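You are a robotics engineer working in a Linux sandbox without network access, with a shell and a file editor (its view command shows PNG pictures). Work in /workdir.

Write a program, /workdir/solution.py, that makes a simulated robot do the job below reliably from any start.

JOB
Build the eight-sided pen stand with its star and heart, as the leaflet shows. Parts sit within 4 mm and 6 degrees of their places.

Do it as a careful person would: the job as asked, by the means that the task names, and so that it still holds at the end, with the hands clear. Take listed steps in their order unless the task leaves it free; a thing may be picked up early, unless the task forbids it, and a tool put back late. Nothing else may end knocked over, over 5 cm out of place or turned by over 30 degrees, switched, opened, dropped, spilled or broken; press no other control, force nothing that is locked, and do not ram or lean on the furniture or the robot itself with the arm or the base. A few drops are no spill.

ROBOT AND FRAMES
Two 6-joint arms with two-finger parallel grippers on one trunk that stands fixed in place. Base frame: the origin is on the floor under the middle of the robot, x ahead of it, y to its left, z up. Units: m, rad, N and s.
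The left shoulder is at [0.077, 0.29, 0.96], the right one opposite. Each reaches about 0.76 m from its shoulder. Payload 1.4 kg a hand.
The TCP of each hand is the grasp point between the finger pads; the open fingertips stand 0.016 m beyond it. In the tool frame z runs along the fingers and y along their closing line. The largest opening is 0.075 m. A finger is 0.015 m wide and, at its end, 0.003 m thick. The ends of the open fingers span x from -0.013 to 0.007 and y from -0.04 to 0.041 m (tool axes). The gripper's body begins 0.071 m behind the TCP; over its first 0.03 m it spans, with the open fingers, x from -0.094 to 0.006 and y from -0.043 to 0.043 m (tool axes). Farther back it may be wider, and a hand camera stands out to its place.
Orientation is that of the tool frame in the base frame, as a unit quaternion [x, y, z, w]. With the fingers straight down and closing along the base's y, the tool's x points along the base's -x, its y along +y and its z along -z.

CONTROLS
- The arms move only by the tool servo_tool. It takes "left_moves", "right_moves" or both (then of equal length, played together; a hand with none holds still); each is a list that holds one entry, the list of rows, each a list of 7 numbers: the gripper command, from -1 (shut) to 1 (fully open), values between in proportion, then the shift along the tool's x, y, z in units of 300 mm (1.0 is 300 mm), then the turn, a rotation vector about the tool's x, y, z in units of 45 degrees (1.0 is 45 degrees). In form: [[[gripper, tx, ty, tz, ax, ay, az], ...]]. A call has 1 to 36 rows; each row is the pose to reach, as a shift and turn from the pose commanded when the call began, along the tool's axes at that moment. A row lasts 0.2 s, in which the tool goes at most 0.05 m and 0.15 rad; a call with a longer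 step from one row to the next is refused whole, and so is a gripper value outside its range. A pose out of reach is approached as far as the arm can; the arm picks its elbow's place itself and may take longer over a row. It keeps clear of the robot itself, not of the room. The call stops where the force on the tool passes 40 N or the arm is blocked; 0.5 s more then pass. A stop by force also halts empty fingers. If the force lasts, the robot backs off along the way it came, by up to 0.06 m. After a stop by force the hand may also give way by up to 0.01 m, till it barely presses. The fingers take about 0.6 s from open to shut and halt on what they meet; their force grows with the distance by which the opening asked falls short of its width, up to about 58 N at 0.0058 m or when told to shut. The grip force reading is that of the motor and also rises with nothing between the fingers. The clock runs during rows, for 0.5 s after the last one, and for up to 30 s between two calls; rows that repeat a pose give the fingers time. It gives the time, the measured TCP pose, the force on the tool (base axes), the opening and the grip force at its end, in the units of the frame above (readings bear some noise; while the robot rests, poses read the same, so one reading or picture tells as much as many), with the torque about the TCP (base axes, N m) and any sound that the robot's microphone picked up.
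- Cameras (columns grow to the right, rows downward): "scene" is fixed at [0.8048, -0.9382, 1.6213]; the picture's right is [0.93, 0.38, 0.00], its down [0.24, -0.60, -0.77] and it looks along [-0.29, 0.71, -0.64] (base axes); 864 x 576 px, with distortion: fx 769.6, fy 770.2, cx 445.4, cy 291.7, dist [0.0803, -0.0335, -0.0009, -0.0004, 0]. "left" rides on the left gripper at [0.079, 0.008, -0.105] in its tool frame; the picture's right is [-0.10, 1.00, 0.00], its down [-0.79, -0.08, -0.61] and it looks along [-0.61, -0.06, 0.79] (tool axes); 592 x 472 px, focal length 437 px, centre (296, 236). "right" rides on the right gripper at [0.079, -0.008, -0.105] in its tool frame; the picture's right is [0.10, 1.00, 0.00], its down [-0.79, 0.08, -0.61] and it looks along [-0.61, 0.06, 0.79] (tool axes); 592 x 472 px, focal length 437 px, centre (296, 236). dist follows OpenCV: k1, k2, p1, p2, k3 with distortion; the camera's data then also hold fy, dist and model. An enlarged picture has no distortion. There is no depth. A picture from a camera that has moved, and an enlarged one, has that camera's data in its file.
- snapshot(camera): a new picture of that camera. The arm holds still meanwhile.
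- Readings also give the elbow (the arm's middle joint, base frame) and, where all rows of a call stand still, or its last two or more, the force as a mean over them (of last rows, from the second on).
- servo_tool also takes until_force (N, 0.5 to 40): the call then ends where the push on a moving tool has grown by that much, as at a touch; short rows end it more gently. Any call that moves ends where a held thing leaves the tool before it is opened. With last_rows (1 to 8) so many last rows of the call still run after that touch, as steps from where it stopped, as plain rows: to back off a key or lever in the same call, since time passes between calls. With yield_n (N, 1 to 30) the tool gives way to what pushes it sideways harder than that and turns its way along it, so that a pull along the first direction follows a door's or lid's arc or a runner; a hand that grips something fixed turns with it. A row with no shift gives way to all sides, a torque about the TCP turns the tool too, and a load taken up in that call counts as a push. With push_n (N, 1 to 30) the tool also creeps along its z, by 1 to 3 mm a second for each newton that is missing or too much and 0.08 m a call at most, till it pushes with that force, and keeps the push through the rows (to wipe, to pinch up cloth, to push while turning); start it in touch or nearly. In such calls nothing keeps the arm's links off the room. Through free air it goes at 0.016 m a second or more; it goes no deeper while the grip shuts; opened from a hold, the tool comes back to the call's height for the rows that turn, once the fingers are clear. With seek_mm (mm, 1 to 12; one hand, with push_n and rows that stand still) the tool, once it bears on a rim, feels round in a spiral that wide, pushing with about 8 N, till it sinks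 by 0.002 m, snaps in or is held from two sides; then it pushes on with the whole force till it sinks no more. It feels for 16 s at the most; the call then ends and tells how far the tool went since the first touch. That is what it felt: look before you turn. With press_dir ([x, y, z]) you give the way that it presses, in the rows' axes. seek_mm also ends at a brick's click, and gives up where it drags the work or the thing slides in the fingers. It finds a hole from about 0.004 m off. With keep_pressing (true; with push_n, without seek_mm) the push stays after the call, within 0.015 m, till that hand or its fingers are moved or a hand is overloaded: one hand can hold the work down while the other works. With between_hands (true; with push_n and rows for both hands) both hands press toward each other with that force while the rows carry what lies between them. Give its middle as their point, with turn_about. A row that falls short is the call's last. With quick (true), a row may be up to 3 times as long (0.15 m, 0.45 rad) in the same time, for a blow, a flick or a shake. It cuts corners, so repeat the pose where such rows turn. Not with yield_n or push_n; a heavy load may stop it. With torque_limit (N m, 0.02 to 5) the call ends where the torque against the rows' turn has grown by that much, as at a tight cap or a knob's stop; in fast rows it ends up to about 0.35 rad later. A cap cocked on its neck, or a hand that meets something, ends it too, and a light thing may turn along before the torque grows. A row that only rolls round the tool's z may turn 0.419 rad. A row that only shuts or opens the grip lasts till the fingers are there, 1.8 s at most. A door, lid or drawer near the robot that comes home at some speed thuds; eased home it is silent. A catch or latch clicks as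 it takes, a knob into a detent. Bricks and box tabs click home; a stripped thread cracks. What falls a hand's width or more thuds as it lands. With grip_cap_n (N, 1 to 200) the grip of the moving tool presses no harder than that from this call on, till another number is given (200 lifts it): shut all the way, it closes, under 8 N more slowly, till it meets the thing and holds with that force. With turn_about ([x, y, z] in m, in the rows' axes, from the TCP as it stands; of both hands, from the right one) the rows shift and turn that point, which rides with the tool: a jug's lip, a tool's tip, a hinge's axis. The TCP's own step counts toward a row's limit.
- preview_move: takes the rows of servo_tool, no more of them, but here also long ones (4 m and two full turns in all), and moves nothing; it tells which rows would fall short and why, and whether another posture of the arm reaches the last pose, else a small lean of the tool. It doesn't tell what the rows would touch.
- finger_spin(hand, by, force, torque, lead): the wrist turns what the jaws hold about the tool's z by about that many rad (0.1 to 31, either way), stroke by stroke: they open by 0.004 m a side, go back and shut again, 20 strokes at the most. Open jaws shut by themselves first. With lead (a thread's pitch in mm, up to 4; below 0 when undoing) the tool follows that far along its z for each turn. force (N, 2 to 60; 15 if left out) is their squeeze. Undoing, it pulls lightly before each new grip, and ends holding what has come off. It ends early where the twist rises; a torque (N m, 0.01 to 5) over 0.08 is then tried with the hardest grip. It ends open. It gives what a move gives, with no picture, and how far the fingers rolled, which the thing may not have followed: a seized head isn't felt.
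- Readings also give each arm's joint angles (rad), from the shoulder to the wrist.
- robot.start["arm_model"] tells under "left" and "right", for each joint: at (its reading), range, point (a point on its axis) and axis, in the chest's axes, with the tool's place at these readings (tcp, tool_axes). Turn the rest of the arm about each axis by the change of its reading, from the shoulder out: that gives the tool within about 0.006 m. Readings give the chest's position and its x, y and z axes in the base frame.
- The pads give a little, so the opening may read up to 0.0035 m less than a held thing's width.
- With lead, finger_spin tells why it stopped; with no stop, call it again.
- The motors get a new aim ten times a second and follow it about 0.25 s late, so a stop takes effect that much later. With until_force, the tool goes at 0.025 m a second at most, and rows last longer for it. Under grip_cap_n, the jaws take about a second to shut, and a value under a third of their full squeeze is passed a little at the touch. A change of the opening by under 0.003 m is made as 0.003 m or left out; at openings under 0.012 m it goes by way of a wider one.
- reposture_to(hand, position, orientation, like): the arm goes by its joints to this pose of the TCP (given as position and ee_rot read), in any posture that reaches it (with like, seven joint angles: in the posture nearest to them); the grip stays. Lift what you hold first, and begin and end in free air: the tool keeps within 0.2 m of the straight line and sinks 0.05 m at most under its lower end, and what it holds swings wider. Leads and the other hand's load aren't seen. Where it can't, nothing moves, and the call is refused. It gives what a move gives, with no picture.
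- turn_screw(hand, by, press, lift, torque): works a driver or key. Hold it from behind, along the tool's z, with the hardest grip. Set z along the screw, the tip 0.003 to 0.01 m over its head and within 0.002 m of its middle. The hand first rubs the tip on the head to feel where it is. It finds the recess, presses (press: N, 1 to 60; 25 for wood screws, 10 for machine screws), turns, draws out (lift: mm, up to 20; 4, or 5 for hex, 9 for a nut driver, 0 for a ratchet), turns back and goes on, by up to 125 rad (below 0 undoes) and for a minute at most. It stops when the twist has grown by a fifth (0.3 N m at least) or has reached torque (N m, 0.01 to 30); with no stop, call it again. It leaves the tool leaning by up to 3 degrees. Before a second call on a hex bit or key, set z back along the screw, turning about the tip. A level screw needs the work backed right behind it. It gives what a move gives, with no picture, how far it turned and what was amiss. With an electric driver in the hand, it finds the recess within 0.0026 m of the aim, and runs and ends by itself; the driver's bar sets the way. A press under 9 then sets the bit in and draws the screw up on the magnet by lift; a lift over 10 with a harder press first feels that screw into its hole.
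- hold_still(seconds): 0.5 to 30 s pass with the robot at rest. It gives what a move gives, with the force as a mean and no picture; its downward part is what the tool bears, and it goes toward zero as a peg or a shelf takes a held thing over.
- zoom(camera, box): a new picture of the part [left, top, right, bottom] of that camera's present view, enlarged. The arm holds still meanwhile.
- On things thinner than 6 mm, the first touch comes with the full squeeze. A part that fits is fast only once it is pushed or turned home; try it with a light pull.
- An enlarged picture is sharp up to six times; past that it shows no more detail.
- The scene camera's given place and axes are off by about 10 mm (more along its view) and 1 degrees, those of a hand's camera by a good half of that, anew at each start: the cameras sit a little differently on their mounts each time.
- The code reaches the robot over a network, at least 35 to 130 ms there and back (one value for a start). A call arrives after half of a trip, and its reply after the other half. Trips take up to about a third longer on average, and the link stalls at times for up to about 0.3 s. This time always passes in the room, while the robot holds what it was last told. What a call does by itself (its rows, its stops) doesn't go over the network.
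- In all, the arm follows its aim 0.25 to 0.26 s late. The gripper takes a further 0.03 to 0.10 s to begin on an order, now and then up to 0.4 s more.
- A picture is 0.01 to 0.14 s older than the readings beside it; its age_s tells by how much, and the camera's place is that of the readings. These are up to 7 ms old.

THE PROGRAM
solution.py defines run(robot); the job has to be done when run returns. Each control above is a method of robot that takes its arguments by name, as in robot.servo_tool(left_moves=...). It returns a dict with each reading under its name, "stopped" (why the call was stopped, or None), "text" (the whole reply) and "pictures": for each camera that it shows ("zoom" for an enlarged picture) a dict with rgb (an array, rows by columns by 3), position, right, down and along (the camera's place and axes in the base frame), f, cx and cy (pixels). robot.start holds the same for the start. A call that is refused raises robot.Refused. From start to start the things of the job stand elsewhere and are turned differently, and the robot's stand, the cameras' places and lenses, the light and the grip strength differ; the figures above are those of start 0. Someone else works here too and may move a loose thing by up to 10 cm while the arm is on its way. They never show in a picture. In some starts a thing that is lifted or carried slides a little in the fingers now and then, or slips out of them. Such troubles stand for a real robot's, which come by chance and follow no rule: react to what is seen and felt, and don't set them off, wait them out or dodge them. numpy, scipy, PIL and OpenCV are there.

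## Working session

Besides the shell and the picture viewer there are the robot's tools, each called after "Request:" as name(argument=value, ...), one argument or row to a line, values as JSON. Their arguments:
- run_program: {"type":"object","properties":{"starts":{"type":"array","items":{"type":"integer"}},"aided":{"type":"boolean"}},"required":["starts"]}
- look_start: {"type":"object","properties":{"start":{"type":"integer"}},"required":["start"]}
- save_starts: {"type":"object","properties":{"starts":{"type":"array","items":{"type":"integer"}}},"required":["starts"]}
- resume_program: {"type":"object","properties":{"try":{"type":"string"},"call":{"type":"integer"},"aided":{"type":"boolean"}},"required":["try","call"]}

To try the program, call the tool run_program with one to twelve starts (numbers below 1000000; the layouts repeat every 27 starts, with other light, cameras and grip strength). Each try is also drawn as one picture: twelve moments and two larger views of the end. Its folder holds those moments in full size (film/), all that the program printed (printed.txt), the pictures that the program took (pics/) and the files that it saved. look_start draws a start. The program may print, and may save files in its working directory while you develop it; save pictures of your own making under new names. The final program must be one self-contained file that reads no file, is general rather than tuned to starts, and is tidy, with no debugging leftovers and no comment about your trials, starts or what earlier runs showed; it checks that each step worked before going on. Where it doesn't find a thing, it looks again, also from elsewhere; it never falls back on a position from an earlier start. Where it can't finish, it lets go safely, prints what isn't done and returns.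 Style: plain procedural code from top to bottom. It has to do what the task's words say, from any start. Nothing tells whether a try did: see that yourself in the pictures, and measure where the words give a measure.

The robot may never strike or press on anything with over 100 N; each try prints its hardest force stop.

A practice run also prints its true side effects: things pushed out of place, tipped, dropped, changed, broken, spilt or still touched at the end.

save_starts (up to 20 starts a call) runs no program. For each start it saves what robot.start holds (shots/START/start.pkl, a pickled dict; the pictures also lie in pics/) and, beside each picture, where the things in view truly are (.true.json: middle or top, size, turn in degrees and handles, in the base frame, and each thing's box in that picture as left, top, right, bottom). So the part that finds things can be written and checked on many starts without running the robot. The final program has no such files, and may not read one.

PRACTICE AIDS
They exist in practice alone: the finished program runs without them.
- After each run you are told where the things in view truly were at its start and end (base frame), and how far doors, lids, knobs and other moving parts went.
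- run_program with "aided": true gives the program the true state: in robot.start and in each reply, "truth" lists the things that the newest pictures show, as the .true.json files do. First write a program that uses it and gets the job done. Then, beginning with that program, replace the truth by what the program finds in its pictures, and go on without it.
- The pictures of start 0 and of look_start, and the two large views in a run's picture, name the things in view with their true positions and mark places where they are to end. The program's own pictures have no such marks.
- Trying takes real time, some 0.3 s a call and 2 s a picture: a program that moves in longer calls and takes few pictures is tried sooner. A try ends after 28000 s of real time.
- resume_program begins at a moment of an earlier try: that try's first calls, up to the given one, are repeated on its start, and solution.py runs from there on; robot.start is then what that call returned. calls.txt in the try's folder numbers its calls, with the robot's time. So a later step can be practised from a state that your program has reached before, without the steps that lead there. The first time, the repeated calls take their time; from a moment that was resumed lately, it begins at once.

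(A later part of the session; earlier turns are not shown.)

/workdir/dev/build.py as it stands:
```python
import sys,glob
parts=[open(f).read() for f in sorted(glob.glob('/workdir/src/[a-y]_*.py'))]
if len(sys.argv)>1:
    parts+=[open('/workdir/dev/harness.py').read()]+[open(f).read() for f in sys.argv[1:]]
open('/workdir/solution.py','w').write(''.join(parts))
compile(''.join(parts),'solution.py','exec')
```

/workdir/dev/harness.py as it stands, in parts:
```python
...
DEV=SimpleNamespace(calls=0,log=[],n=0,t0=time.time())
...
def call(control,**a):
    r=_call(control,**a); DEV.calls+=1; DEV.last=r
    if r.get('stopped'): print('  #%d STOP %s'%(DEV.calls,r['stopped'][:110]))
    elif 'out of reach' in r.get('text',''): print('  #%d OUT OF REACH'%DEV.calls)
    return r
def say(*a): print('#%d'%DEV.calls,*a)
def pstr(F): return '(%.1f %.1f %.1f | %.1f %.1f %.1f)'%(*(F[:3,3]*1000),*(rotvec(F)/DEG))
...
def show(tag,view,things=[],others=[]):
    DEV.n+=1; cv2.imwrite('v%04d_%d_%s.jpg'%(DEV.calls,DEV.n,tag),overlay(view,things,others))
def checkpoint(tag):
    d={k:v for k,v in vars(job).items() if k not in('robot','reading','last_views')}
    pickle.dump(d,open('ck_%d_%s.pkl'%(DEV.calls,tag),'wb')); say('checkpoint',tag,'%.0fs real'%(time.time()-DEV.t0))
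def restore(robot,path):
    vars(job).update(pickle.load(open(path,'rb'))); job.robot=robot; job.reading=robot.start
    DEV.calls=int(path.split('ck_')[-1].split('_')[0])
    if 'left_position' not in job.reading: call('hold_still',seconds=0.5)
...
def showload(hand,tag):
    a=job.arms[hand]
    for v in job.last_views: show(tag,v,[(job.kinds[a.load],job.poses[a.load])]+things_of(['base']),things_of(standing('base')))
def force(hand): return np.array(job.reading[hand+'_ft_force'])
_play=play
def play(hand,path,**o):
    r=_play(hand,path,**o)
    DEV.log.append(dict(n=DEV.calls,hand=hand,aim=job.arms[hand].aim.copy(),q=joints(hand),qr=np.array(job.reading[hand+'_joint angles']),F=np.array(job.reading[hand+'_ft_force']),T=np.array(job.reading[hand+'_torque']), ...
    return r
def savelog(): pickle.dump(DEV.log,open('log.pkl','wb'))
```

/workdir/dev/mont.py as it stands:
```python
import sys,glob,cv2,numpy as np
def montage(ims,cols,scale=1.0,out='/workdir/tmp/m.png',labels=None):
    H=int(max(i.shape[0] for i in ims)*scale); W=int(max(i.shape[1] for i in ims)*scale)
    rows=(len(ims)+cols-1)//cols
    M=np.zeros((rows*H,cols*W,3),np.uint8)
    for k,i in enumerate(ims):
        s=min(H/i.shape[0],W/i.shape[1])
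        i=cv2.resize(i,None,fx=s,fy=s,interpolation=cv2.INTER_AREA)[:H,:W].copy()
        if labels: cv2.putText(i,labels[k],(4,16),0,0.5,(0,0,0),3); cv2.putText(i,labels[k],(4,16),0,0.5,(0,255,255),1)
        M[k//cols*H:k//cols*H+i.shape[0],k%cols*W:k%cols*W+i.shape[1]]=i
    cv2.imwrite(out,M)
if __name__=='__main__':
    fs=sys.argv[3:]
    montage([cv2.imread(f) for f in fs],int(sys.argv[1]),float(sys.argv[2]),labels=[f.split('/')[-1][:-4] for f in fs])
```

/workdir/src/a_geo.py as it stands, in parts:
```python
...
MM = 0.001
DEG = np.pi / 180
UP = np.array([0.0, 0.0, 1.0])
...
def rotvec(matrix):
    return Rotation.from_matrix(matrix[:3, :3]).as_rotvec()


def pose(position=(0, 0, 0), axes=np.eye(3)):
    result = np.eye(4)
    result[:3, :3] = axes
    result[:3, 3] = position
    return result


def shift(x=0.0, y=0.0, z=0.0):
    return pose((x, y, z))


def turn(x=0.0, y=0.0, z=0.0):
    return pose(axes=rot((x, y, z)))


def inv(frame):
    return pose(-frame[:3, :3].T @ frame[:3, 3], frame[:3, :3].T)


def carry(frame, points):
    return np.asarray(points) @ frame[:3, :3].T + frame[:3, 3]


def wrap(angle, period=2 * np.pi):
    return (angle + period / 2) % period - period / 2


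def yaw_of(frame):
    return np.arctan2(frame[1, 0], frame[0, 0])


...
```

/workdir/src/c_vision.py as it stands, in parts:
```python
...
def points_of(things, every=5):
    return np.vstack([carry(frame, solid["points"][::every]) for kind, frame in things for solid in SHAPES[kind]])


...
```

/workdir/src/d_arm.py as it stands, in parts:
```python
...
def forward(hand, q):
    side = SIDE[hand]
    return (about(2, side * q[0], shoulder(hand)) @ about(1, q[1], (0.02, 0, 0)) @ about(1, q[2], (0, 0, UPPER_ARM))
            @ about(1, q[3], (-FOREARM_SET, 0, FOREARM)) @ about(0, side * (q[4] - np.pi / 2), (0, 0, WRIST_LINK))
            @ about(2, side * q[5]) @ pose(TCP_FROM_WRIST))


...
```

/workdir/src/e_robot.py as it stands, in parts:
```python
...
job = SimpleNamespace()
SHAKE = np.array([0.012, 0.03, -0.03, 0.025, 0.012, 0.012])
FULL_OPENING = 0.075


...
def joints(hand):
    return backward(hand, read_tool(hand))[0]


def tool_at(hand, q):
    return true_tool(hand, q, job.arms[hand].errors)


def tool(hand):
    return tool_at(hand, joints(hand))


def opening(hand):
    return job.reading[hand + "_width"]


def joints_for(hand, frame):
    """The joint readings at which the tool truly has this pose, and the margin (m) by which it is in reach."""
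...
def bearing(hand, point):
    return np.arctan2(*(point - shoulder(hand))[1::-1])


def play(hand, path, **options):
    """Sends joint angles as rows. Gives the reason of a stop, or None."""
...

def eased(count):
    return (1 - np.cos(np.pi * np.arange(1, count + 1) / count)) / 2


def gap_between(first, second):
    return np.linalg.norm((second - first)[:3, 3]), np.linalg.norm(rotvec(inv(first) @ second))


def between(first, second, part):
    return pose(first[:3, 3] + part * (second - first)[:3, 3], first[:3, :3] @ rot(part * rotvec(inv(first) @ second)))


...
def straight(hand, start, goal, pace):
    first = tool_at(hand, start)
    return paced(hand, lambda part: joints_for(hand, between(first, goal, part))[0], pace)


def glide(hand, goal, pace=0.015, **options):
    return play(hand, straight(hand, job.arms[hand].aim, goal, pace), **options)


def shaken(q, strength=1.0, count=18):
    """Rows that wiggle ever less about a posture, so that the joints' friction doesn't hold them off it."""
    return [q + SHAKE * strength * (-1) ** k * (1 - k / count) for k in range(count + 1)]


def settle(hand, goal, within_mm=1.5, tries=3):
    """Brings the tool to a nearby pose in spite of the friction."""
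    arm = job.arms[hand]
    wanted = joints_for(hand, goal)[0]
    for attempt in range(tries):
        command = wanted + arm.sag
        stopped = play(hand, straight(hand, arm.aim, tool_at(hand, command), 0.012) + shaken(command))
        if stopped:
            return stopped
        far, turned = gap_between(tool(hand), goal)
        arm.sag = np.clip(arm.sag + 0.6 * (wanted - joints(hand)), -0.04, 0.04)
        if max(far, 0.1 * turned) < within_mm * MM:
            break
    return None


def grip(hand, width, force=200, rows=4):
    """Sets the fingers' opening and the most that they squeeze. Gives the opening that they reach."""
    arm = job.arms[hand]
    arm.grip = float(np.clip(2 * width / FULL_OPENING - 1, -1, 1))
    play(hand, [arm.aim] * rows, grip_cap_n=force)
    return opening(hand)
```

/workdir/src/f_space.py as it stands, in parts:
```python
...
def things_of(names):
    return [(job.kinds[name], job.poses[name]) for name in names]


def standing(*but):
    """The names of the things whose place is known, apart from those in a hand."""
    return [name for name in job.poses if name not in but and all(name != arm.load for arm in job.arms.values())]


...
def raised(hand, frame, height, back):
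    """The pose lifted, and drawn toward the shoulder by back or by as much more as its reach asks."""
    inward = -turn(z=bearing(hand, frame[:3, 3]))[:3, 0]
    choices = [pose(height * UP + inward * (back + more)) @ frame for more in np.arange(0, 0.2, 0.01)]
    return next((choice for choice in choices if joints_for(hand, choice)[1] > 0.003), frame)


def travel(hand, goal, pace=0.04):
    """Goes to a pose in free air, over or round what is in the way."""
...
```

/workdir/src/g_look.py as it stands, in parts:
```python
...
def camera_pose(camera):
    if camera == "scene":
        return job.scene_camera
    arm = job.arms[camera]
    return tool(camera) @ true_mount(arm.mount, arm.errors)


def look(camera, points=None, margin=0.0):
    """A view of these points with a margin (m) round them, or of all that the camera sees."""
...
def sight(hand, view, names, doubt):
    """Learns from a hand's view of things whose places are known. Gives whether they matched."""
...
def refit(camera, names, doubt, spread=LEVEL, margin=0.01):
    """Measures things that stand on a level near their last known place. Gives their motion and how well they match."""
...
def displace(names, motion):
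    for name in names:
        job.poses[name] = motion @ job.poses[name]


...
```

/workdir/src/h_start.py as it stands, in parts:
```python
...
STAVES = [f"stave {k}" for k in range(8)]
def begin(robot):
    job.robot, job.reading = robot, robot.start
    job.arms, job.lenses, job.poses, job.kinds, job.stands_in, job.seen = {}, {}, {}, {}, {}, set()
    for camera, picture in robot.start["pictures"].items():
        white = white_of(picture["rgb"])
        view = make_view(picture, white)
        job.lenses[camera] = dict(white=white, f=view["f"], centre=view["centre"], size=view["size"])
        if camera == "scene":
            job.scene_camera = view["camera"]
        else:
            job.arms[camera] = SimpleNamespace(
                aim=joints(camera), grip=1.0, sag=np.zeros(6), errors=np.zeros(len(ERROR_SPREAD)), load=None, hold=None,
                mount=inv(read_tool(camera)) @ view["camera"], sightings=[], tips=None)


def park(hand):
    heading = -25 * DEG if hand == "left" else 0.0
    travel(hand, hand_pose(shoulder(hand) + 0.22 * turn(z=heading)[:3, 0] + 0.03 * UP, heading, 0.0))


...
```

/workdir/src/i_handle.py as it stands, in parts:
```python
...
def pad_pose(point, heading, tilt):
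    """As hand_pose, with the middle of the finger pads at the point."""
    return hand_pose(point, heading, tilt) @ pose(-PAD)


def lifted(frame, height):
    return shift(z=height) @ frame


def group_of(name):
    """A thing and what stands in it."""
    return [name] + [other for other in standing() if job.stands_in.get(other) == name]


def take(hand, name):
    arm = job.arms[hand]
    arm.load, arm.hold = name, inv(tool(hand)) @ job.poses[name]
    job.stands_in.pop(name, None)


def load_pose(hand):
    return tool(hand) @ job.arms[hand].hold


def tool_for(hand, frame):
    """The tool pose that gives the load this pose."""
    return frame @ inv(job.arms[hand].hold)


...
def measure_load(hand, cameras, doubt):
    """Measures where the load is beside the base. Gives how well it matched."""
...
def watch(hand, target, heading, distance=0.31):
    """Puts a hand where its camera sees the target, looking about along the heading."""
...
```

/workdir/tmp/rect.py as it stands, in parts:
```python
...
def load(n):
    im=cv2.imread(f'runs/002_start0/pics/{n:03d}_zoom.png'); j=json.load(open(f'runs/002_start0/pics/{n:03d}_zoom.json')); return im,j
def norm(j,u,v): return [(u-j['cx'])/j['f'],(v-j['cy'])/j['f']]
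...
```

```bash
cd /workdir && cat > dev/kp.py <<'EOF'
exec(open('dev/lib.py').read())
L=pickle.load(open(sys.argv[1],'rb'))
def jac(hand,q):
    F=forward(hand,q); J=[]
    for i in range(6):
        d=np.zeros(6); d[i]=1e-6; G=forward(hand,q+d)
        J.append(np.r_[(G-F)[:3,3],rotvec(G[:3,:3]@F[:3,:3].T)]/1e-6)
    return np.array(J).T
E=[];TAU=[]
for r in L:
    q=r['qr'][[0,1,3,4,5,6]]
    tau=jac(r['hand'],q).T@np.r_[r['F'],r['T']]
    E.append(q-r['aim']);TAU.append(tau)
    print(r['n'],r['hand'][0],((q-r['aim'])*1000).round(0),tau.round(2),((q-r['q'])*1000).round(0))
E=np.array(E);TAU=np.array(TAU)
for i in range(6):
    k,b=np.polyfit(E[:,i],TAU[:,i],1); print(i,k,b,np.corrcoef(E[:,i],TAU[:,i])[0,1])
EOF
python3 dev/kp.py runs/010_start12/log.pkl
```

```text
38 l [ -4. -13.   2.  19.  -2.   3.] [-0.48  0.9   1.84  1.61  0.14 -0.03] [ 1. -1.  2. -1.  1.  1.]
39 l [-1. -4.  5. -4. -1.  1.] [-0.15  0.38  0.6   0.46  0.05 -0.02] [ 1. -1.  2. -2.  1. -1.]
40 l [-1. -2.  2. -3. -0. -3.] [-0.11 -0.1   0.05  0.08  0.06 -0.02] [-1. -0. -0. -0.  1.  0.]
41 l [ 1.  0. -9. 16. -1. -5.] [ 0.25 -0.2  -0.48 -0.41 -0.1   0.05] [ 0.  2. -3.  4. -0. -1.]
42 l [ 1.  2. -8. 11. -1. -3.] [ 0.38 -0.35 -0.7  -0.55 -0.09  0.  ] [-0. -0. -3.  1. -0.  0.]
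43 l [  1.   4. -11.  19.  -1.  -3.] [-0.37 -0.48 -0.79 -0.57  0.14 -0.07] [ 0. -1.  3. -1. -1.  0.]
44 l [-1.  2. -5.  4. -3. -2.] [-0.14  0.76  1.25  0.99  0.04  0.04] [-1.  0. -1.  2. -1.  0.]
45 l [ -1.   7. -21.  23.  -3.  -3.] [-0.13 -1.13 -1.27 -0.76  0.02 -0.02] [-1.  0. -1.  1. -1. -1.]
46 l [  1.   8. -16.  22.  -3.  -3.] [-0.04 -0.76 -1.08 -0.76 -0.02  0.02] [ 1. -0.  1. -2.  1. -0.]
47 l [  1.   9. -20.  24.  -3.  -3.] [ 0.19 -1.08 -1.43 -0.96 -0.09  0.03] [ 1. -1.  0. -1.  0. -2.]
48 l [ 1. -2. -1.  1.  1. -3.] [ 0.14  0.07  0.28  0.26 -0.03 -0.02] [-1. -0.  1. -1. -2. -2.]
49 l [ -2. -17.  14.  -7.  -2.  -2.] [-0.29  0.54  1.23  1.06  0.08 -0.08] [ 1. -1.  2. -3.  1. -1.]
50 l [  1.  14. -11.   7.   8.   5.] [ 0.25 -0.01 -0.12 -0.1  -0.1   0.05] [-1.  2. -2.  0. -1. -1.]
51 l [ -2. -15.  14.  -4.  -0.  -3.] [-0.51  1.73  2.93  2.19  0.18 -0.01] [ 2. -1.  2. -2.  1.  1.]
52 l [ 1. -4.  5. -1. -0. -3.] [-0.11  0.22  0.82  0.81 -0.   -0.02] [ 0.  1. -2.  2.  0. -1.]
53 l [ 5. 11. -3.  4.  5.  3.] [ 0.25 -1.02 -2.23 -1.88 -0.1   0.1 ] [ 1. -1.  2. -1. -0. -1.]
54 l [ -4. -15.  13. -11.  -1.  -5.] [ 0.1   1.28  2.12  1.61 -0.07 -0.01] [-1.  1.  0. -1.  1.  0.]
55 l [ 5. 10.  5. -0.  4.  3.] [ 0.18  0.46  0.06 -0.19 -0.05  0.04] [ 1. -0. -2.  0.  2.  2.]
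56 l [ 0.  1. 11. -6. -2. -4.] [-0.12  0.78  1.07  0.77  0.01 -0.04] [-1. -0.  1. -1. -0.  1.]
57 l [ -2. -20.  13. -12.  -2.   0.] [-0.15  0.46  1.36  1.25  0.02 -0.06] [ 1.  1. -4.  2. -0.  2.]
58 l [  8.  19. -17.  15.  10.   6.] [-0.22 -0.69 -1.26 -0.99  0.08  0.02] [ 1. -1.  2. -3. -0.  0.]
59 l [ -4. -20.  15.  -7.  -4.  -7.] [-0.4   1.1   2.36  1.98  0.11 -0.04] [ 2. -1.  0.  1.  2. -0.]
60 l [-1. -4.  3. -1.  2. -0.] [ 0.4  -0.11  0.3   0.42 -0.1   0.03] [ 1. -3.  4. -3.  1. -1.]
61 l [ 4. 20. -3. 11.  6.  3.] [ 0.56 -1.   -2.72 -2.45 -0.14  0.09] [ 0. -0. -1.  0. -1.  0.]
62 l [ -4. -15.   2.   2.  -6.  -2.] [-0.29  0.68  1.41  1.16  0.1  -0.08] [-0.  0.  0. -1. -1.  1.]
63 l [ 6. 16. -5.  6.  6.  5.] [ 0.31 -0.05 -0.67 -0.66 -0.08  0.06] [ 0. -0.  1. -1.  1.  2.]
64 l [ 1.  0. -8.  6. -2. -3.] [-0.03  0.05  0.25  0.25 -0.01 -0.02] [ 1. -1.  2. -2.  2.  1.]
65 l [ -5. -21.  11.  -6.  -7.  -9.] [ 0.27  1.25  2.63  2.22 -0.11 -0.05] [-0.  1. -0.  1. -2. -1.]
66 l [ 5. 14.  4.  2.  7.  6.] [ 0.39 -1.34 -2.63 -2.09 -0.11  0.07] [-1.  2. -1.  1. -2. -1.]
67 l [ -4. -18.  10.  -7.  -5.  -6.] [-0.79  1.83  2.87  2.09  0.19 -0.11] [-0.  1. -4.  3. -3. -1.]
68 l [-1.  2.  4.  1.  3.  2.] [-0.02 -0.39 -0.52 -0.37  0.02  0.01] [ 0. -1.  1. -1.  1. -0.]
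69 l [ 5. 17.  3.  1.  5.  3.] [-0.15 -0.22 -0.85 -0.8   0.07  0.04] [-0.  0. -0.  2. -1. -1.]
70 l [ -5. -18.   9.  -5.  -4.  -6.] [ 0.56  0.03 -0.2  -0.21 -0.15 -0.01] [ 0.  1. -1. -2.  0. -0.]
71 l [ 7. 15. -1.  9.  9.  3.] [ 0.42 -0.76 -2.36 -2.05 -0.04  0.04] [ 1.  2. -2.  2.  1.  1.]
72 l [  3.  11.  -5. -14.   3.  -5.] [ 0.21 -0.11 -0.62 -0.46 -0.2   0.04] [-0.  1.  0.  1.  1. -0.]
73 r [ -5. -11.  -6.  10.  -7. -10.] [-0.11 -0.14 -0.05  0.02  0.02 -0.04] [0. 1. 1. 1. 1. 1.]
74 r [ -3. -17.  13.  11.  -5.  -8.] [-0.26  0.08  0.83  0.58  0.12 -0.1 ] [ 1. -0.  1. -0.  3.  1.]
75 r [-1. -6.  3. -3.  2. -3.] [-0.43  0.27  0.67  0.36  0.19 -0.06] [-2.  1. -0. -2. -2. -0.]
76 r [  2.  -5.   1. -10.  10.  -2.] [ 0.18  0.2   0.28  0.11 -0.09  0.01] [-1.  1.  1. -2. -0.  0.]
77 r [ 1. -6. -3. -5.  9. -2.] [ 0.14 -0.27 -0.22 -0.06 -0.02 -0.  ] [-0.  1. -0.  2. -2. -1.]
78 r [ 1. -6. -3. -5.  8. -2.] [ 0.2  -0.5  -0.15 -0.02  0.    0.02] [1. 1. 0. 1. 2. 0.]
80 r [  6. -13.  20.   1.  17.  12.] [ 0.75  0.1   1.53  0.94 -0.19  0.11] [-0.  0.  1. -1.  0.  0.]
81 r [  4. -13.   9.   9.  15.   8.] [ 0.51  0.28  0.94  0.59 -0.21  0.13] [-0.  0.  1. -1.  0. -0.]
82 r [ 1. 21.  1. -7. -1.  1.] [ 0.2   0.42 -0.07 -0.21 -0.03 -0.03] [-1.  2. -2.  4. -1.  1.]
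83 r [11. 12.  2. -6. -6. -2.] [ 0.25  0.06 -0.54 -0.63 -0.17 -0.02] [-1.  1. -1.  0. -1.  0.]
0 41.65041762824425 0.009454520997968594 0.47208390448402227
1 -37.2989491708598 0.03288757384971175 -0.6431563475469203
2 91.89703663666442 0.06883787111437802 0.6444306191231702
3 -47.641568249641786 0.2203954416880154 -0.41895806214936165
4 -7.144193647802505 -0.005863540810416428 -0.3863820527399863
5 8.025555733736523 0.00829474886872955 0.6717262643125366
```

```bash
cd /workdir && python3 - <<'EOF'
import re
s=open('src/e_robot.py').read()
s=s.replace('''FULL_OPENING = 0.075
''','''LAG = np.array([0.0045, 0.019, 0.014, 0.017, 0.0075, 0.005])
FULL_OPENING = 0.075
''')
s=s.replace('''def grip(hand, width''','''def led(hand, goal, pace=0.003, start=None):
    """Rows for a short straight move, each joint that has to turn led by what its friction holds back."""
    arm = job.arms[hand]
    first, aim = start or (joints(hand), arm.aim)
    path = np.array(straight(hand, first, goal, pace))
    change = path[-1] - first
    return list(np.where(np.abs(change) > 0.3 * LAG, path + arm.sag + LAG * np.sign(change), aim))


def grip(hand, width''')
open('src/e_robot.py','w').write(s)
EOF
cat > dev/z1.py <<'EOF'
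def alike(frame,reference,period): return frame@turn(z=-wrap(yaw_of(frame)-yaw_of(reference),period)*0+round(wrap(yaw_of(reference)-yaw_of(frame))/period)*period)
def pocket(k): return job.poses['base']@turn(z=k*45*DEG)@shift(32.05*MM,0,12.7*MM)@turn(z=90*DEG)
def run(robot):
    restore(robot,'/workdir/runs/007_start12/ck_37_ready.pkl')
    job.stands_in={n:'holder' for n in ['star','heart']+STAVES}
    h='right'; tilt=45*DEG
    p=job.poses['liner'][:3,3]+0.055*UP
    G=pad_pose(p,bearing(h,p),tilt)
    travel(h,raised(h,G,0.06,0.04))
    m,s=refit(h,['liner'],0.02); say('liner refit',s,(m@job.poses['liner']-job.poses['liner'])[:3,3]*1000); displace(['liner'],m)
    p=job.poses['liner'][:3,3]+0.055*UP; G=pad_pose(p,bearing(h,p),tilt)
    glide(h,G); settle(h,G,2); say('at grasp',pstr(inv(G)@tool(h)))
    w=grip(h,0,8,8); say('width',w,job.reading['right_grasp_force']); take(h,'liner')
    glide(h,raised(h,G,0.06,0.03))
    def target(z):
        B=job.poses['base']; c=carry(B,[0,0,z])
        cur=load_pose(h); return pose(c)@turn(z=yaw_of(cur)+wrap(bearing(h,c)-np.arctan2(*tool(h)[1::-1,2])))
    travel(h,tool_for(h,target(0.06)))
    rel=lambda:pstr(inv(target(0))@load_pose(h))
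    say('share',measure_load(h,['scene',h],0.006),rel())
    settle(h,tool_for(h,target(0.049)))
    say('share',measure_load(h,['scene',h],0.004),rel(),force(h))
    for z in (0.038,0.027):
        play(h,led(h,tool_for(h,target(z)))); say('down',rel(),force(h))
    say('share',measure_load(h,['scene',h],0.004),rel(),force(h)); showload(h,'down')
    grip(h,0.075,200,5); job.arms[h].load=None; job.stands_in['liner']='base'
    glide(h,raised(h,tool(h),0.07,0.02)); park(h)
    m,s=refit('scene',['liner'],0.004,[.003,.003,.01,.03,.03,.001]); displace(['liner'],m); say('liner',s,pstr(inv(job.poses['base'])@job.poses['liner']))
    checkpoint('liner')
    H=job.poses['holder']; B=job.poses['base']
    watch('right',carry(B,[0,0,.07]),yaw_of(H)+60*DEG)
    say('watch',pstr(inv(H)@camera_pose('right')))
    h='left'; name='stave 1'; say(job.kinds)
    S=H@shift(27*MM,-92*MM,6*MM); p=carry(S,[0,0,.106]); G=pad_pose(p,yaw_of(H),35*DEG)
    grip(h,0.026,200,3); travel(h,lifted(G,0.035))
    v=look(h,points_of(things_of(group_of('holder'))),0.01); say('sight',sight(h,v,group_of('holder'),0.008)); show('pick',v,things_of(group_of('holder')))
    settle(h,lifted(G,0.025)); play(h,led(h,G,0.005)); say('at',pstr(inv(G)@tool(h)))
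    say('width',grip(h,0,200,4)); job.poses[name]=S; take(h,name)
    play(h,led(h,lifted(tool(h),0.04),0.008)); say('lifted',pstr(inv(S)@load_pose(h)),opening(h))
    k=min(range(8),key=lambda k:(pocket(k)[:3,3]-B[:3,3])@H[:3,1]); P=lambda:alike(pocket(k),S,np.pi); say('pocket',k,pstr(inv(H)@P()))
    out=-np.sign((pocket(k)[:3,3]-B[:3,3])@P()[:3,1]); 
    travel(h,tool_for(h,P()@shift(0,-out*0.012,0.035)))
    rel=lambda:pstr(inv(P())@load_pose(h))
    say(rel())
    for i in range(2):
        say('share',measure_load(h,['scene','right'],0.006 if i==0 else 0.002),rel()); showload(h,'hover')
    checkpoint('hover'); savelog()
EOF
python3 dev/build.py dev/z1.py
```

```text
(no output)
```

Request:
resume_program(
  try="007_start12",
  call=37,
)

```text
start 12: the program ran to its end; ended at 104 s after 34 calls; force stops 0; side effects: none; picture: runs/011_start12/film.png
truly, at the start (base frame, m): pen stand base middle [0.467, -0.109, 0.76], turned -135.0 degrees; card liner middle [0.583, -0.016, 0.776], turned 145.0 degrees; eight-sided rim middle [0.723, -0.273, 0.749], turned -109.0 degrees; card star middle [0.45, 0.111, 0.814], turned -42.0 degrees; card heart middle [0.493, 0.069, 0.784], turned -42.0 degrees; plain stave middle [0.325, -0.032, 0.803], turned -42.0 degrees; green stave middle [0.356, 0.003, 0.803], turned -42.0 degrees; plain stave middle [0.396, -0.033, 0.803], turned -42.0 degrees; green stave middle [0.365, -0.068, 0.803], turned -42.0 degrees; plain stave middle [0.427, 0.001, 0.803], turned -42.0 degrees; green stave middle [0.387, 0.037, 0.803], turned -42.0 degrees; plain stave middle [0.418, 0.071, 0.803], turned -42.0 degrees; green stave middle [0.458, 0.035, 0.803], turned -42.0 degrees; stave holder middle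 [0.405, 0.017, 0.75], turned -42.0 degrees; pen stand leaflet middle [0.723, 0.098, 0.873], turned -50.0 degrees
truly, at the end (base frame, m): pen stand base middle [0.467, -0.109, 0.76], turned -135.0 degrees; card liner middle [0.449, -0.128, 0.806], turned 140.0 degrees; eight-sided rim middle [0.723, -0.273, 0.749], turned -109.0 degrees; card star middle [0.45, 0.111, 0.814], turned -42.0 degrees; card heart middle [0.493, 0.069, 0.784], turned -42.0 degrees; plain stave middle [0.325, -0.032, 0.803], turned -42.0 degrees; green stave middle [0.356, 0.003, 0.803], turned -42.0 degrees; plain stave middle [0.396, -0.033, 0.803], turned -42.0 degrees; green stave middle [0.365, -0.068, 0.803], turned -42.0 degrees; plain stave middle [0.427, 0.001, 0.803], turned -42.0 degrees; green stave middle [0.387, 0.037, 0.803], turned -42.0 degrees; plain stave middle [0.418, 0.071, 0.803], turned -42.0 degrees; green stave middle [0.458, 0.035, 0.803], turned -42.0 degrees; stave holder middle [0.405, 0.017, 0.75], turned -42.0 degrees; pen stand leaflet middle [0.723, 0.098, 0.873], turned -50.0 degrees
#39 liner refit 0.8764044943820225 [-2.48  5.54  1.35]
#41 at grasp (1.3 -0.2 0.0 | 0.2 0.2 -0.1)
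#42 width 0.0558 6.7
#46 share 0.5373134328358209 (-4.7 -2.0 55.2 | -0.6 1.1 -0.2)
#50 share 0.5439560439560439 (0.3 -1.5 49.2 | -0.1 0.0 -0.2) [-0.3 -0.6 -0.7]
#51 down (-1.4 -0.7 36.1 | 0.0 0.1 0.3) [0.1 0.1 0.7]
#52 down (-0.1 -0.0 28.3 | -0.1 0.2 0.1) [-2.1 -2.6  5.8]
#54 share 0.6350710900473934 (0.7 0.1 28.8 | -0.5 0.1 0.1) [-2.1 -2.6  5.8]
#58 liner 0.9504950495049505 (-1.8 -1.5 23.8 | -0.1 -0.4 128.5)
#58 checkpoint liner 24s real
#59 watch (9.4 -282.1 273.5 | 27.8 135.4 88.3)
#59 {'holder': 'holder', 'star': 'star', 'heart': 'heart', 'stave 0': 'plain', 'stave 1': 'green', 'stave 2': 'green', 'stave 3': 'plain', 'stave 4': 'green', 'stave 5': 'plain', 'stave 6': 'plain', 'stave 7': 'green', 'liner': 'liner', 'base': 'base', 'rim': 'rim'}
#62 sight True
  #63 OUT OF REACH
  #64 OUT OF REACH
#64 at (-14.3 4.8 -33.7 | 0.0 1.2 -0.2)
#65 width 0.0
#66 lifted (-22.5 13.1 18.2 | 2.2 4.1 1.0) 0.0
#66 pocket 0 (127.8 -110.4 15.7 | -0.3 -0.3 -2.7)
  #67 OUT OF REACH
#67 (-127.3 28.2 15.5 | 2.9 5.3 4.1)
#69 share 0.30434782608695654 (-126.5 29.9 15.4 | 1.4 6.2 3.6)
#71 share 0.28125 (-126.4 29.9 15.6 | 1.4 6.2 3.6)
#71 checkpoint hover 32s real
```

```bash
cd /workdir && sed -n 58,70p runs/011_start12/calls.txt | cut -c1-400; python3 - <<'EOF'
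exec(open('dev/lib.py').read())
L=pickle.load(open('runs/011_start12/log.pkl','rb'))
for r in L[-8:]: print(r['n'],r['hand'],r['aim'],r['qr'],r['stop'],r['tool'][:3,3])
EOF
```

```text
58 90.0 s zoom
59 92.4 s servo_tool
60 93.8 s servo_tool
61 97.0 s servo_tool
62 97.0 s zoom
63 97.9 s servo_tool
64 98.7 s servo_tool
65 100.2 s servo_tool
66 102.4 s servo_tool
67 103.3 s servo_tool
68 103.4 s zoom
69 103.5 s zoom
70 103.7 s zoom
59 right [ 0.5171 -0.1811  2.1183  0.6643  1.6788  0.2477] [ 0.513 -0.171  0.     2.11   0.681  1.67   0.237] None [ 0.3314 -0.1544  0.9579]
60 left [ 0.4475 -0.0558  1.8316  1.358   1.5422  0.0626] [ 0.45  -0.056  0.     1.838  1.346  1.548  0.065] None [0.2522 0.1998 0.9899]
61 left [0.9026 0.4408 1.7195 0.3679 1.6344 0.1682] [0.892 0.424 0.    1.73  0.393 1.627 0.166] None [ 0.3534 -0.0604  0.8919]
63 left [0.8923 0.4247 1.7307 0.3926 1.6275 0.1652] [0.892 0.424 0.    1.73  0.393 1.628 0.166] out of reach [ 0.3534 -0.0604  0.8918]
64 left [0.8923 0.4247 1.7307 0.3926 1.6275 0.1652] [0.892 0.424 0.    1.73  0.393 1.628 0.166] out of reach [ 0.3534 -0.0604  0.8918]
65 left [0.8923 0.4247 1.7307 0.3926 1.6275 0.1652] [0.892 0.424 0.    1.73  0.393 1.628 0.166] None [ 0.3534 -0.0604  0.8918]
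66 left [0.8923 0.3635 1.6114 0.557  1.6275 0.1652] [0.892 0.414 0.    1.642 0.571 1.66  0.168] None [ 0.3494 -0.0466  0.9105]
67 left [0.8904 0.4167 1.607  0.6169 1.6663 0.1676] [0.89  0.417 0.    1.607 0.616 1.667 0.166] out of reach [ 0.3502 -0.045   0.9166]
```

View /workdir/runs/011_start12/film.png

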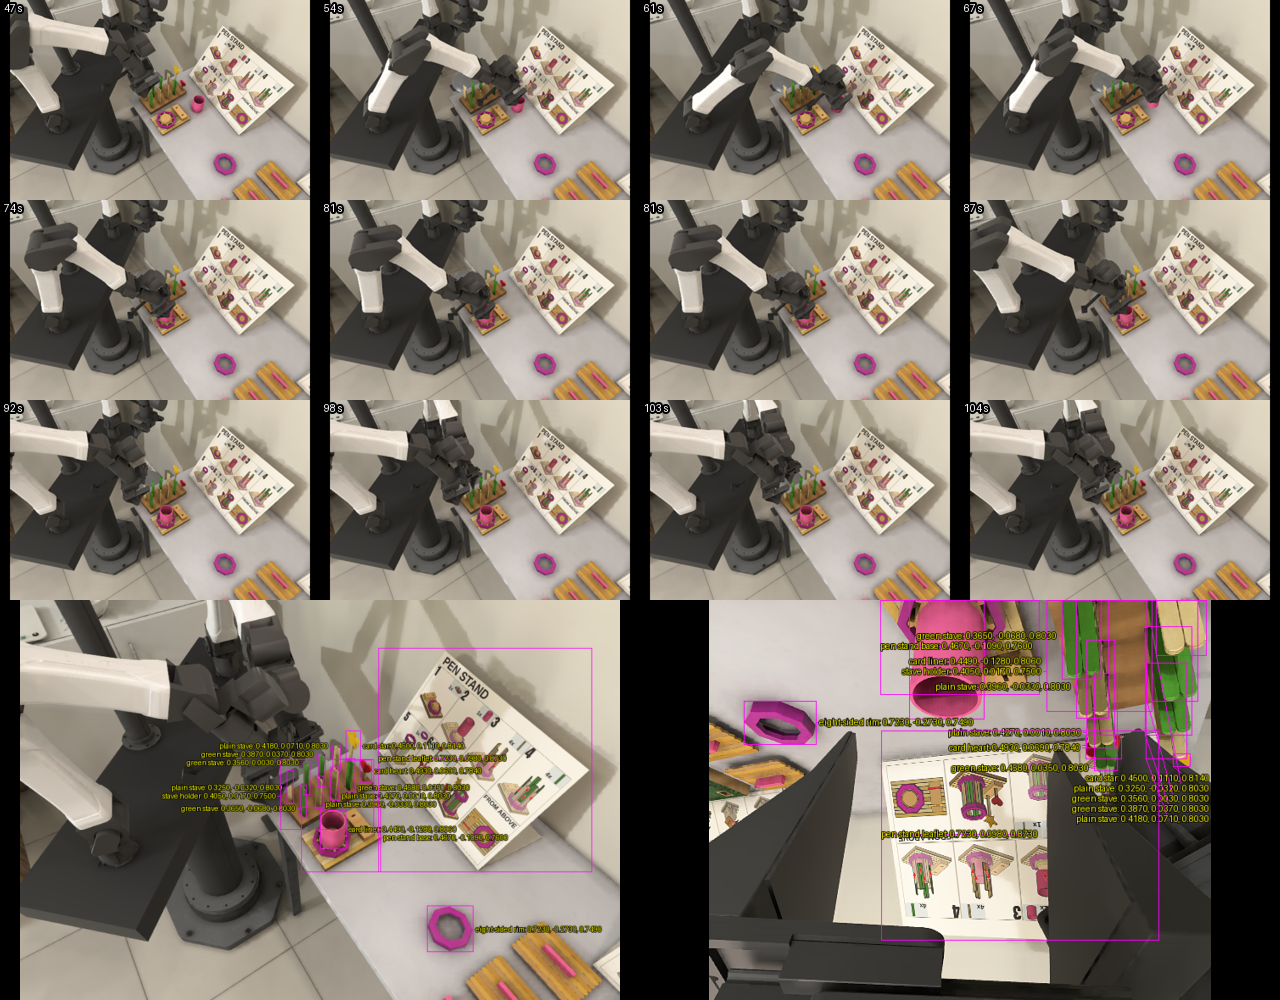

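```bash
cd /workdir && cat > dev/zc.py <<'EOF'
def alike(frame,reference,period): return frame@turn(z=round(wrap(yaw_of(reference)-yaw_of(frame))/period)*period)
def pocket(k): return job.poses['base']@turn(z=k*45*DEG)@shift(32.05*MM,0,12.7*MM)@turn(z=90*DEG)
EOF
cat > dev/z1.py <<'EOF'
def run(robot):
    restore(robot,'/workdir/runs/011_start12/ck_58_liner.pkl')
    H=job.poses['holder']; B=job.poses['base']; job.poses['liner']=B@shift(z=0.0295)
    watch('right',carry(B,[0,0,.05]),yaw_of(H)+125*DEG,0.40)
    say('watch',pstr(inv(H)@camera_pose('right')),pstr(inv(H)@tool('right')))
    h='left'; name='stave 1'
    S=H@shift(27*MM,-92*MM,6*MM); p=carry(S,[0,0,.106]); G=pad_pose(p,yaw_of(H),35*DEG)
    grip(h,0.026,200,3); travel(h,lifted(G,0.035))
    v=look(h); say('sight',sight(h,v,group_of('holder')+['base','liner'],0.008)); show('pick',v,things_of(standing()))
    settle(h,lifted(G,0.025)); play(h,led(h,G,0.005)); say('at',pstr(inv(G)@tool(h)))
    say('width',grip(h,0,200,4)); job.poses[name]=S; take(h,name)
    play(h,led(h,lifted(tool(h),0.04),0.008)); say('lifted',pstr(inv(S)@load_pose(h)),opening(h))
    k=min(range(8),key=lambda k:(pocket(k)[:3,3]-B[:3,3])@H[:3,1]); P=lambda:alike(pocket(k),S,np.pi); say('pocket',k,pstr(inv(H)@P()))
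    travel(h,tool_for(h,P()@shift(0,-0.008,0.028)))
    rel=lambda:pstr(inv(P())@load_pose(h))
    say(rel())
    for i in range(2):
        say('share',measure_load(h,['scene','right'],0.006 if i==0 else 0.002),rel()); showload(h,'hover')
    v=look(h); show('own',v,things_of(standing())+[('green',load_pose(h))])
    checkpoint('hover'); savelog()
EOF
python3 dev/build.py dev/zc.py dev/z1.py
```

```text
(no output)
```

Request:
resume_program(
  try="011_start12",
  call=58,
)

```text
start 12: the program ran to its end; ended at 120 s after 15 calls; force stops 0; side effects: ps stave3 is still touched; picture: runs/012_start12/film.png
truly, at the start (base frame, m): pen stand base middle [0.467, -0.109, 0.76], turned -135.0 degrees; card liner middle [0.583, -0.016, 0.776], turned 145.0 degrees; eight-sided rim middle [0.723, -0.273, 0.749], turned -109.0 degrees; card star middle [0.45, 0.111, 0.814], turned -42.0 degrees; card heart middle [0.493, 0.069, 0.784], turned -42.0 degrees; plain stave middle [0.325, -0.032, 0.803], turned -42.0 degrees; green stave middle [0.356, 0.003, 0.803], turned -42.0 degrees; plain stave middle [0.396, -0.033, 0.803], turned -42.0 degrees; green stave middle [0.365, -0.068, 0.803], turned -42.0 degrees; plain stave middle [0.427, 0.001, 0.803], turned -42.0 degrees; green stave middle [0.387, 0.037, 0.803], turned -42.0 degrees; plain stave middle [0.418, 0.071, 0.803], turned -42.0 degrees; green stave middle [0.458, 0.035, 0.803], turned -42.0 degrees; stave holder middle [0.405, 0.017, 0.75], turned -42.0 degrees; pen stand leaflet middle [0.723, 0.098, 0.873], turned -50.0 degrees
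truly, at the end (base frame, m): pen stand base middle [0.467, -0.109, 0.76], turned -135.0 degrees; card liner middle [0.449, -0.128, 0.806], turned 140.0 degrees; eight-sided rim middle [0.723, -0.273, 0.749], turned -109.0 degrees; card star middle [0.45, 0.111, 0.814], turned -42.0 degrees; card heart middle [0.493, 0.069, 0.784], turned -42.0 degrees; plain stave middle [0.325, -0.031, 0.803], turned -42.0 degrees; green stave middle [0.356, 0.003, 0.803], turned -42.0 degrees; plain stave middle [0.396, -0.033, 0.803], turned -42.0 degrees; green stave middle [0.42, -0.151, 0.829], turned -44.0 degrees; plain stave middle [0.427, 0.001, 0.803], turned -42.0 degrees; green stave middle [0.387, 0.037, 0.803], turned -42.0 degrees; plain stave middle [0.418, 0.071, 0.803], turned -42.0 degrees; green stave middle [0.458, 0.035, 0.803], turned -42.0 degrees; stave holder middle [0.405, 0.017, 0.75], turned -42.0 degrees; pen stand leaflet middle [0.723, 0.098, 0.873], turned -50.0 degrees; ridge beam middle [0.761, -0.455, 0.753], turned -48.0 degrees
#59 watch (299.5 -331.9 313.1 | 48.1 -127.2 -86.3) (229.8 -238.0 254.9 | -143.6 75.0 37.1)
#62 sight True
#65 at (2.4 0.6 2.4 | -0.0 0.5 0.2)
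#66 width 0.003
#67 lifted (0.8 -0.4 40.8 | -0.1 -0.1 -0.1) 0.003
#67 pocket 0 (127.8 -110.4 15.7 | -0.3 -0.3 -2.7)
#68 (-4.4 -5.2 19.0 | 0.1 1.3 0.6)
#70 share 0.39631336405529954 (-4.5 -4.5 18.1 | -0.8 0.7 -0.6)
#72 share 0.391705069124424 (-4.6 -4.5 17.9 | -0.8 0.6 -0.6)
#73 checkpoint hover 43s real
```

```bash
cd /workdir && ls runs/012_start12/*.jpg && python3 dev/mont.py 2 1 runs/012_start12/v0072*.jpg runs/012_start12/v0073*.jpg runs/012_start12/v0062*.jpg
```

```text
runs/012_start12/v0062_1_pick.jpg
runs/012_start12/v0070_2_hover.jpg
runs/012_start12/v0070_3_hover.jpg
runs/012_start12/v0072_4_hover.jpg
runs/012_start12/v0072_5_hover.jpg
runs/012_start12/v0073_6_own.jpg
```

View /workdir/tmp/m.png

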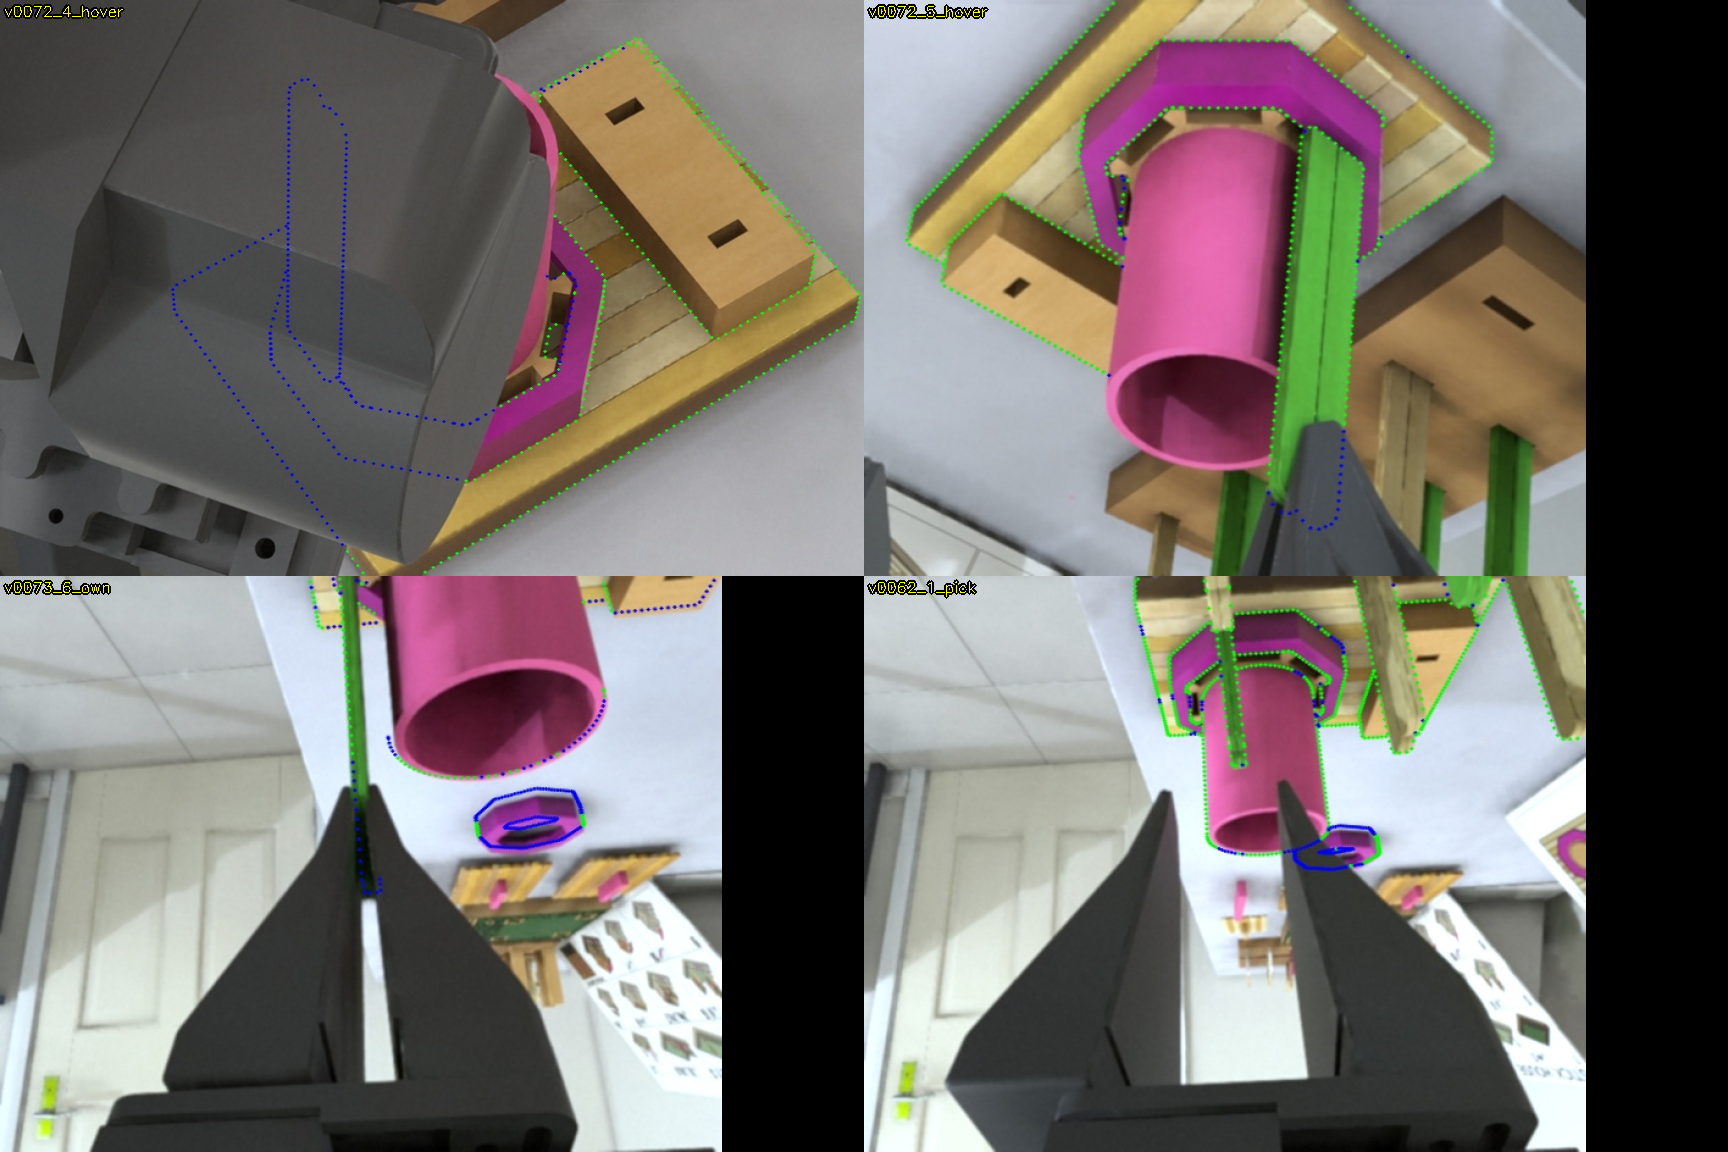

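```bash
cd /workdir && python3 - <<'EOF'
s=open('src/e_robot.py').read()
a=s.index('def play('); b=s.index('def eased(')
s=s[:a]+'''def send(hand, commands, **options):
    """Sends joint angles as rows. Gives the reason of a stop, or None."""
    arm = job.arms[hand]
    while len(commands):
        steps = [inv(forward(hand, arm.sent)) @ forward(hand, q) for q in commands[:36]]
        count = next((k for k, step in enumerate(steps) if np.linalg.norm(rotvec(step)) > 2.6), len(steps))
        rows = [[float(x) for x in (arm.grip, *step[:3, 3] / 0.3, *rotvec(step) / (45 * DEG))] for step in steps[:count]]
        reply = call("servo_tool", **{hand + "_moves": [rows]}, **options)
        arm.sent, commands = commands[count - 1], commands[count:]
        if reply["stopped"] or "out of reach" in reply["text"]:
            arm.aim = arm.sent = joints(hand)
            return reply["stopped"] or "out of reach"
    return None


def play(hand, path, **options):
    """Moves along joint angles, each joint led by what its friction holds back."""
    arm = job.arms[hand]
    lead, commands = arm.sent - arm.sag - arm.aim, []
    for q in path:
        lead = np.clip(lead + np.clip(4 * (q - arm.aim), -0.6 * LAG, 0.6 * LAG), -LAG, LAG)
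        commands.append(q + lead + arm.sag)
        arm.aim = q
    return send(hand, commands, **options)


'''+s[b:]
a=s.index('def shaken('); b=s.index('def grip(')
s=s[:a]+'''def shaken(q, strength=1.0, count=18):
    """Commands that wiggle ever less about a posture, so that the joints' friction doesn't hold them off it."""
    return [q + SHAKE * strength * (-1) ** k * (1 - k / count) for k in range(count + 1)]


def settle(hand, goal, within_mm=1.5, tries=3):
    """Brings the tool to a nearby pose in spite of the friction."""
    arm = job.arms[hand]
    wanted = joints_for(hand, goal)[0]
    for attempt in range(tries):
        stopped = send(hand, [q + arm.sag for q in straight(hand, arm.aim, goal, 0.012) + shaken(wanted)])
        arm.aim = joints(hand)
        if stopped:
            return stopped
        far, turned = gap_between(tool(hand), goal)
        arm.sag = np.clip(arm.sag + 0.4 * (wanted - arm.aim), -0.04, 0.04)
        if max(far, 0.1 * turned) < within_mm * MM:
            break
    return None


'''+s[b:]
s=s.replace("play(hand, [arm.aim] * rows, grip_cap_n=force)","send(hand, [arm.sent] * rows, grip_cap_n=force)")
open('src/e_robot.py','w').write(s)
s=open('src/h_start.py').read()
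s=s.replace("aim=joints(camera), grip","aim=joints(camera), sent=joints(camera), grip")
open('src/h_start.py','w').write(s)
s=open('dev/harness.py').read()
s=s.replace("_play=play\ndef play(hand,path,**o):\n    r=_play(hand,path,**o)","_send=send\ndef send(hand,path,**o):\n    r=_send(hand,path,**o)").replace("aim=job.arms[hand].aim.copy()","aim=job.arms[hand].aim.copy(),sent=job.arms[hand].sent.copy()")
s=s.replace("    DEV.calls=int(","    for a in job.arms.values(): a.sent=getattr(a,'sent',a.aim)\n    DEV.calls=int(")
open('dev/harness.py','w').write(s)
EOF
cat > dev/z1.py <<'EOF'
def run(robot):
    restore(robot,'/workdir/runs/012_start12/ck_73_hover.pkl')
    h='left'; S=load_pose(h); P=lambda:alike(pocket(0),S,np.pi)
    rel=lambda:pstr(inv(P())@load_pose(h))
    def at(x,y,z,lean=0,out=0):
        "foot pose: x along, y inward, z above the ring top (of the low corner)"
        return tool_for(h,P()@shift(x*MM,y*MM,(16+z+9.75*abs(np.sin(lean*DEG)))*MM)@turn(out*DEG,-lean*DEG,0))
    def go(*spots,n=4):
        path=[];a=tool_at(h,job.arms[h].aim)
        for b in spots: path+=[joints_for(h,between(a,b,(i+1)/n))[0] for i in range(n)]; a=b
        play(h,path)
    for dx,dy in ((0,0),(0,1.5),(0,-2),(2,2),(-2,-3)):
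        say('== trial',dx,dy)
        go(at(2+dx,dy-1,12,5,2)); settle(h,at(2+dx,dy,8,5,2),1,2); say('hover',rel())
        say('share %.2f'%measure_load(h,['right'],0.0015),rel())
        go(at(2+dx,dy,-6,5,2),n=7); say('down ',rel(),force(h))
        go(at(-2+dx,dy,-9,5,2)); say('slide',rel(),force(h))
        go(at(-2+dx,dy-5,-10,5,2),n=5); say('out  ',rel(),force(h))
        go(at(-2+dx,dy+5,-11,5,2),n=10); say('in   ',rel(),force(h))
        go(at(0,0,-12,2,1),at(0,0,-17)); say('home ',rel(),force(h))
        say('share %.2f'%measure_load(h,['right'],0.003),rel(),'base',pstr(job.poses['base'])); showload(h,'home')
        go(at(0,0,5))
    savelog()
EOF
python3 dev/build.py dev/zc.py dev/z1.py
```

```text
(no output)
```

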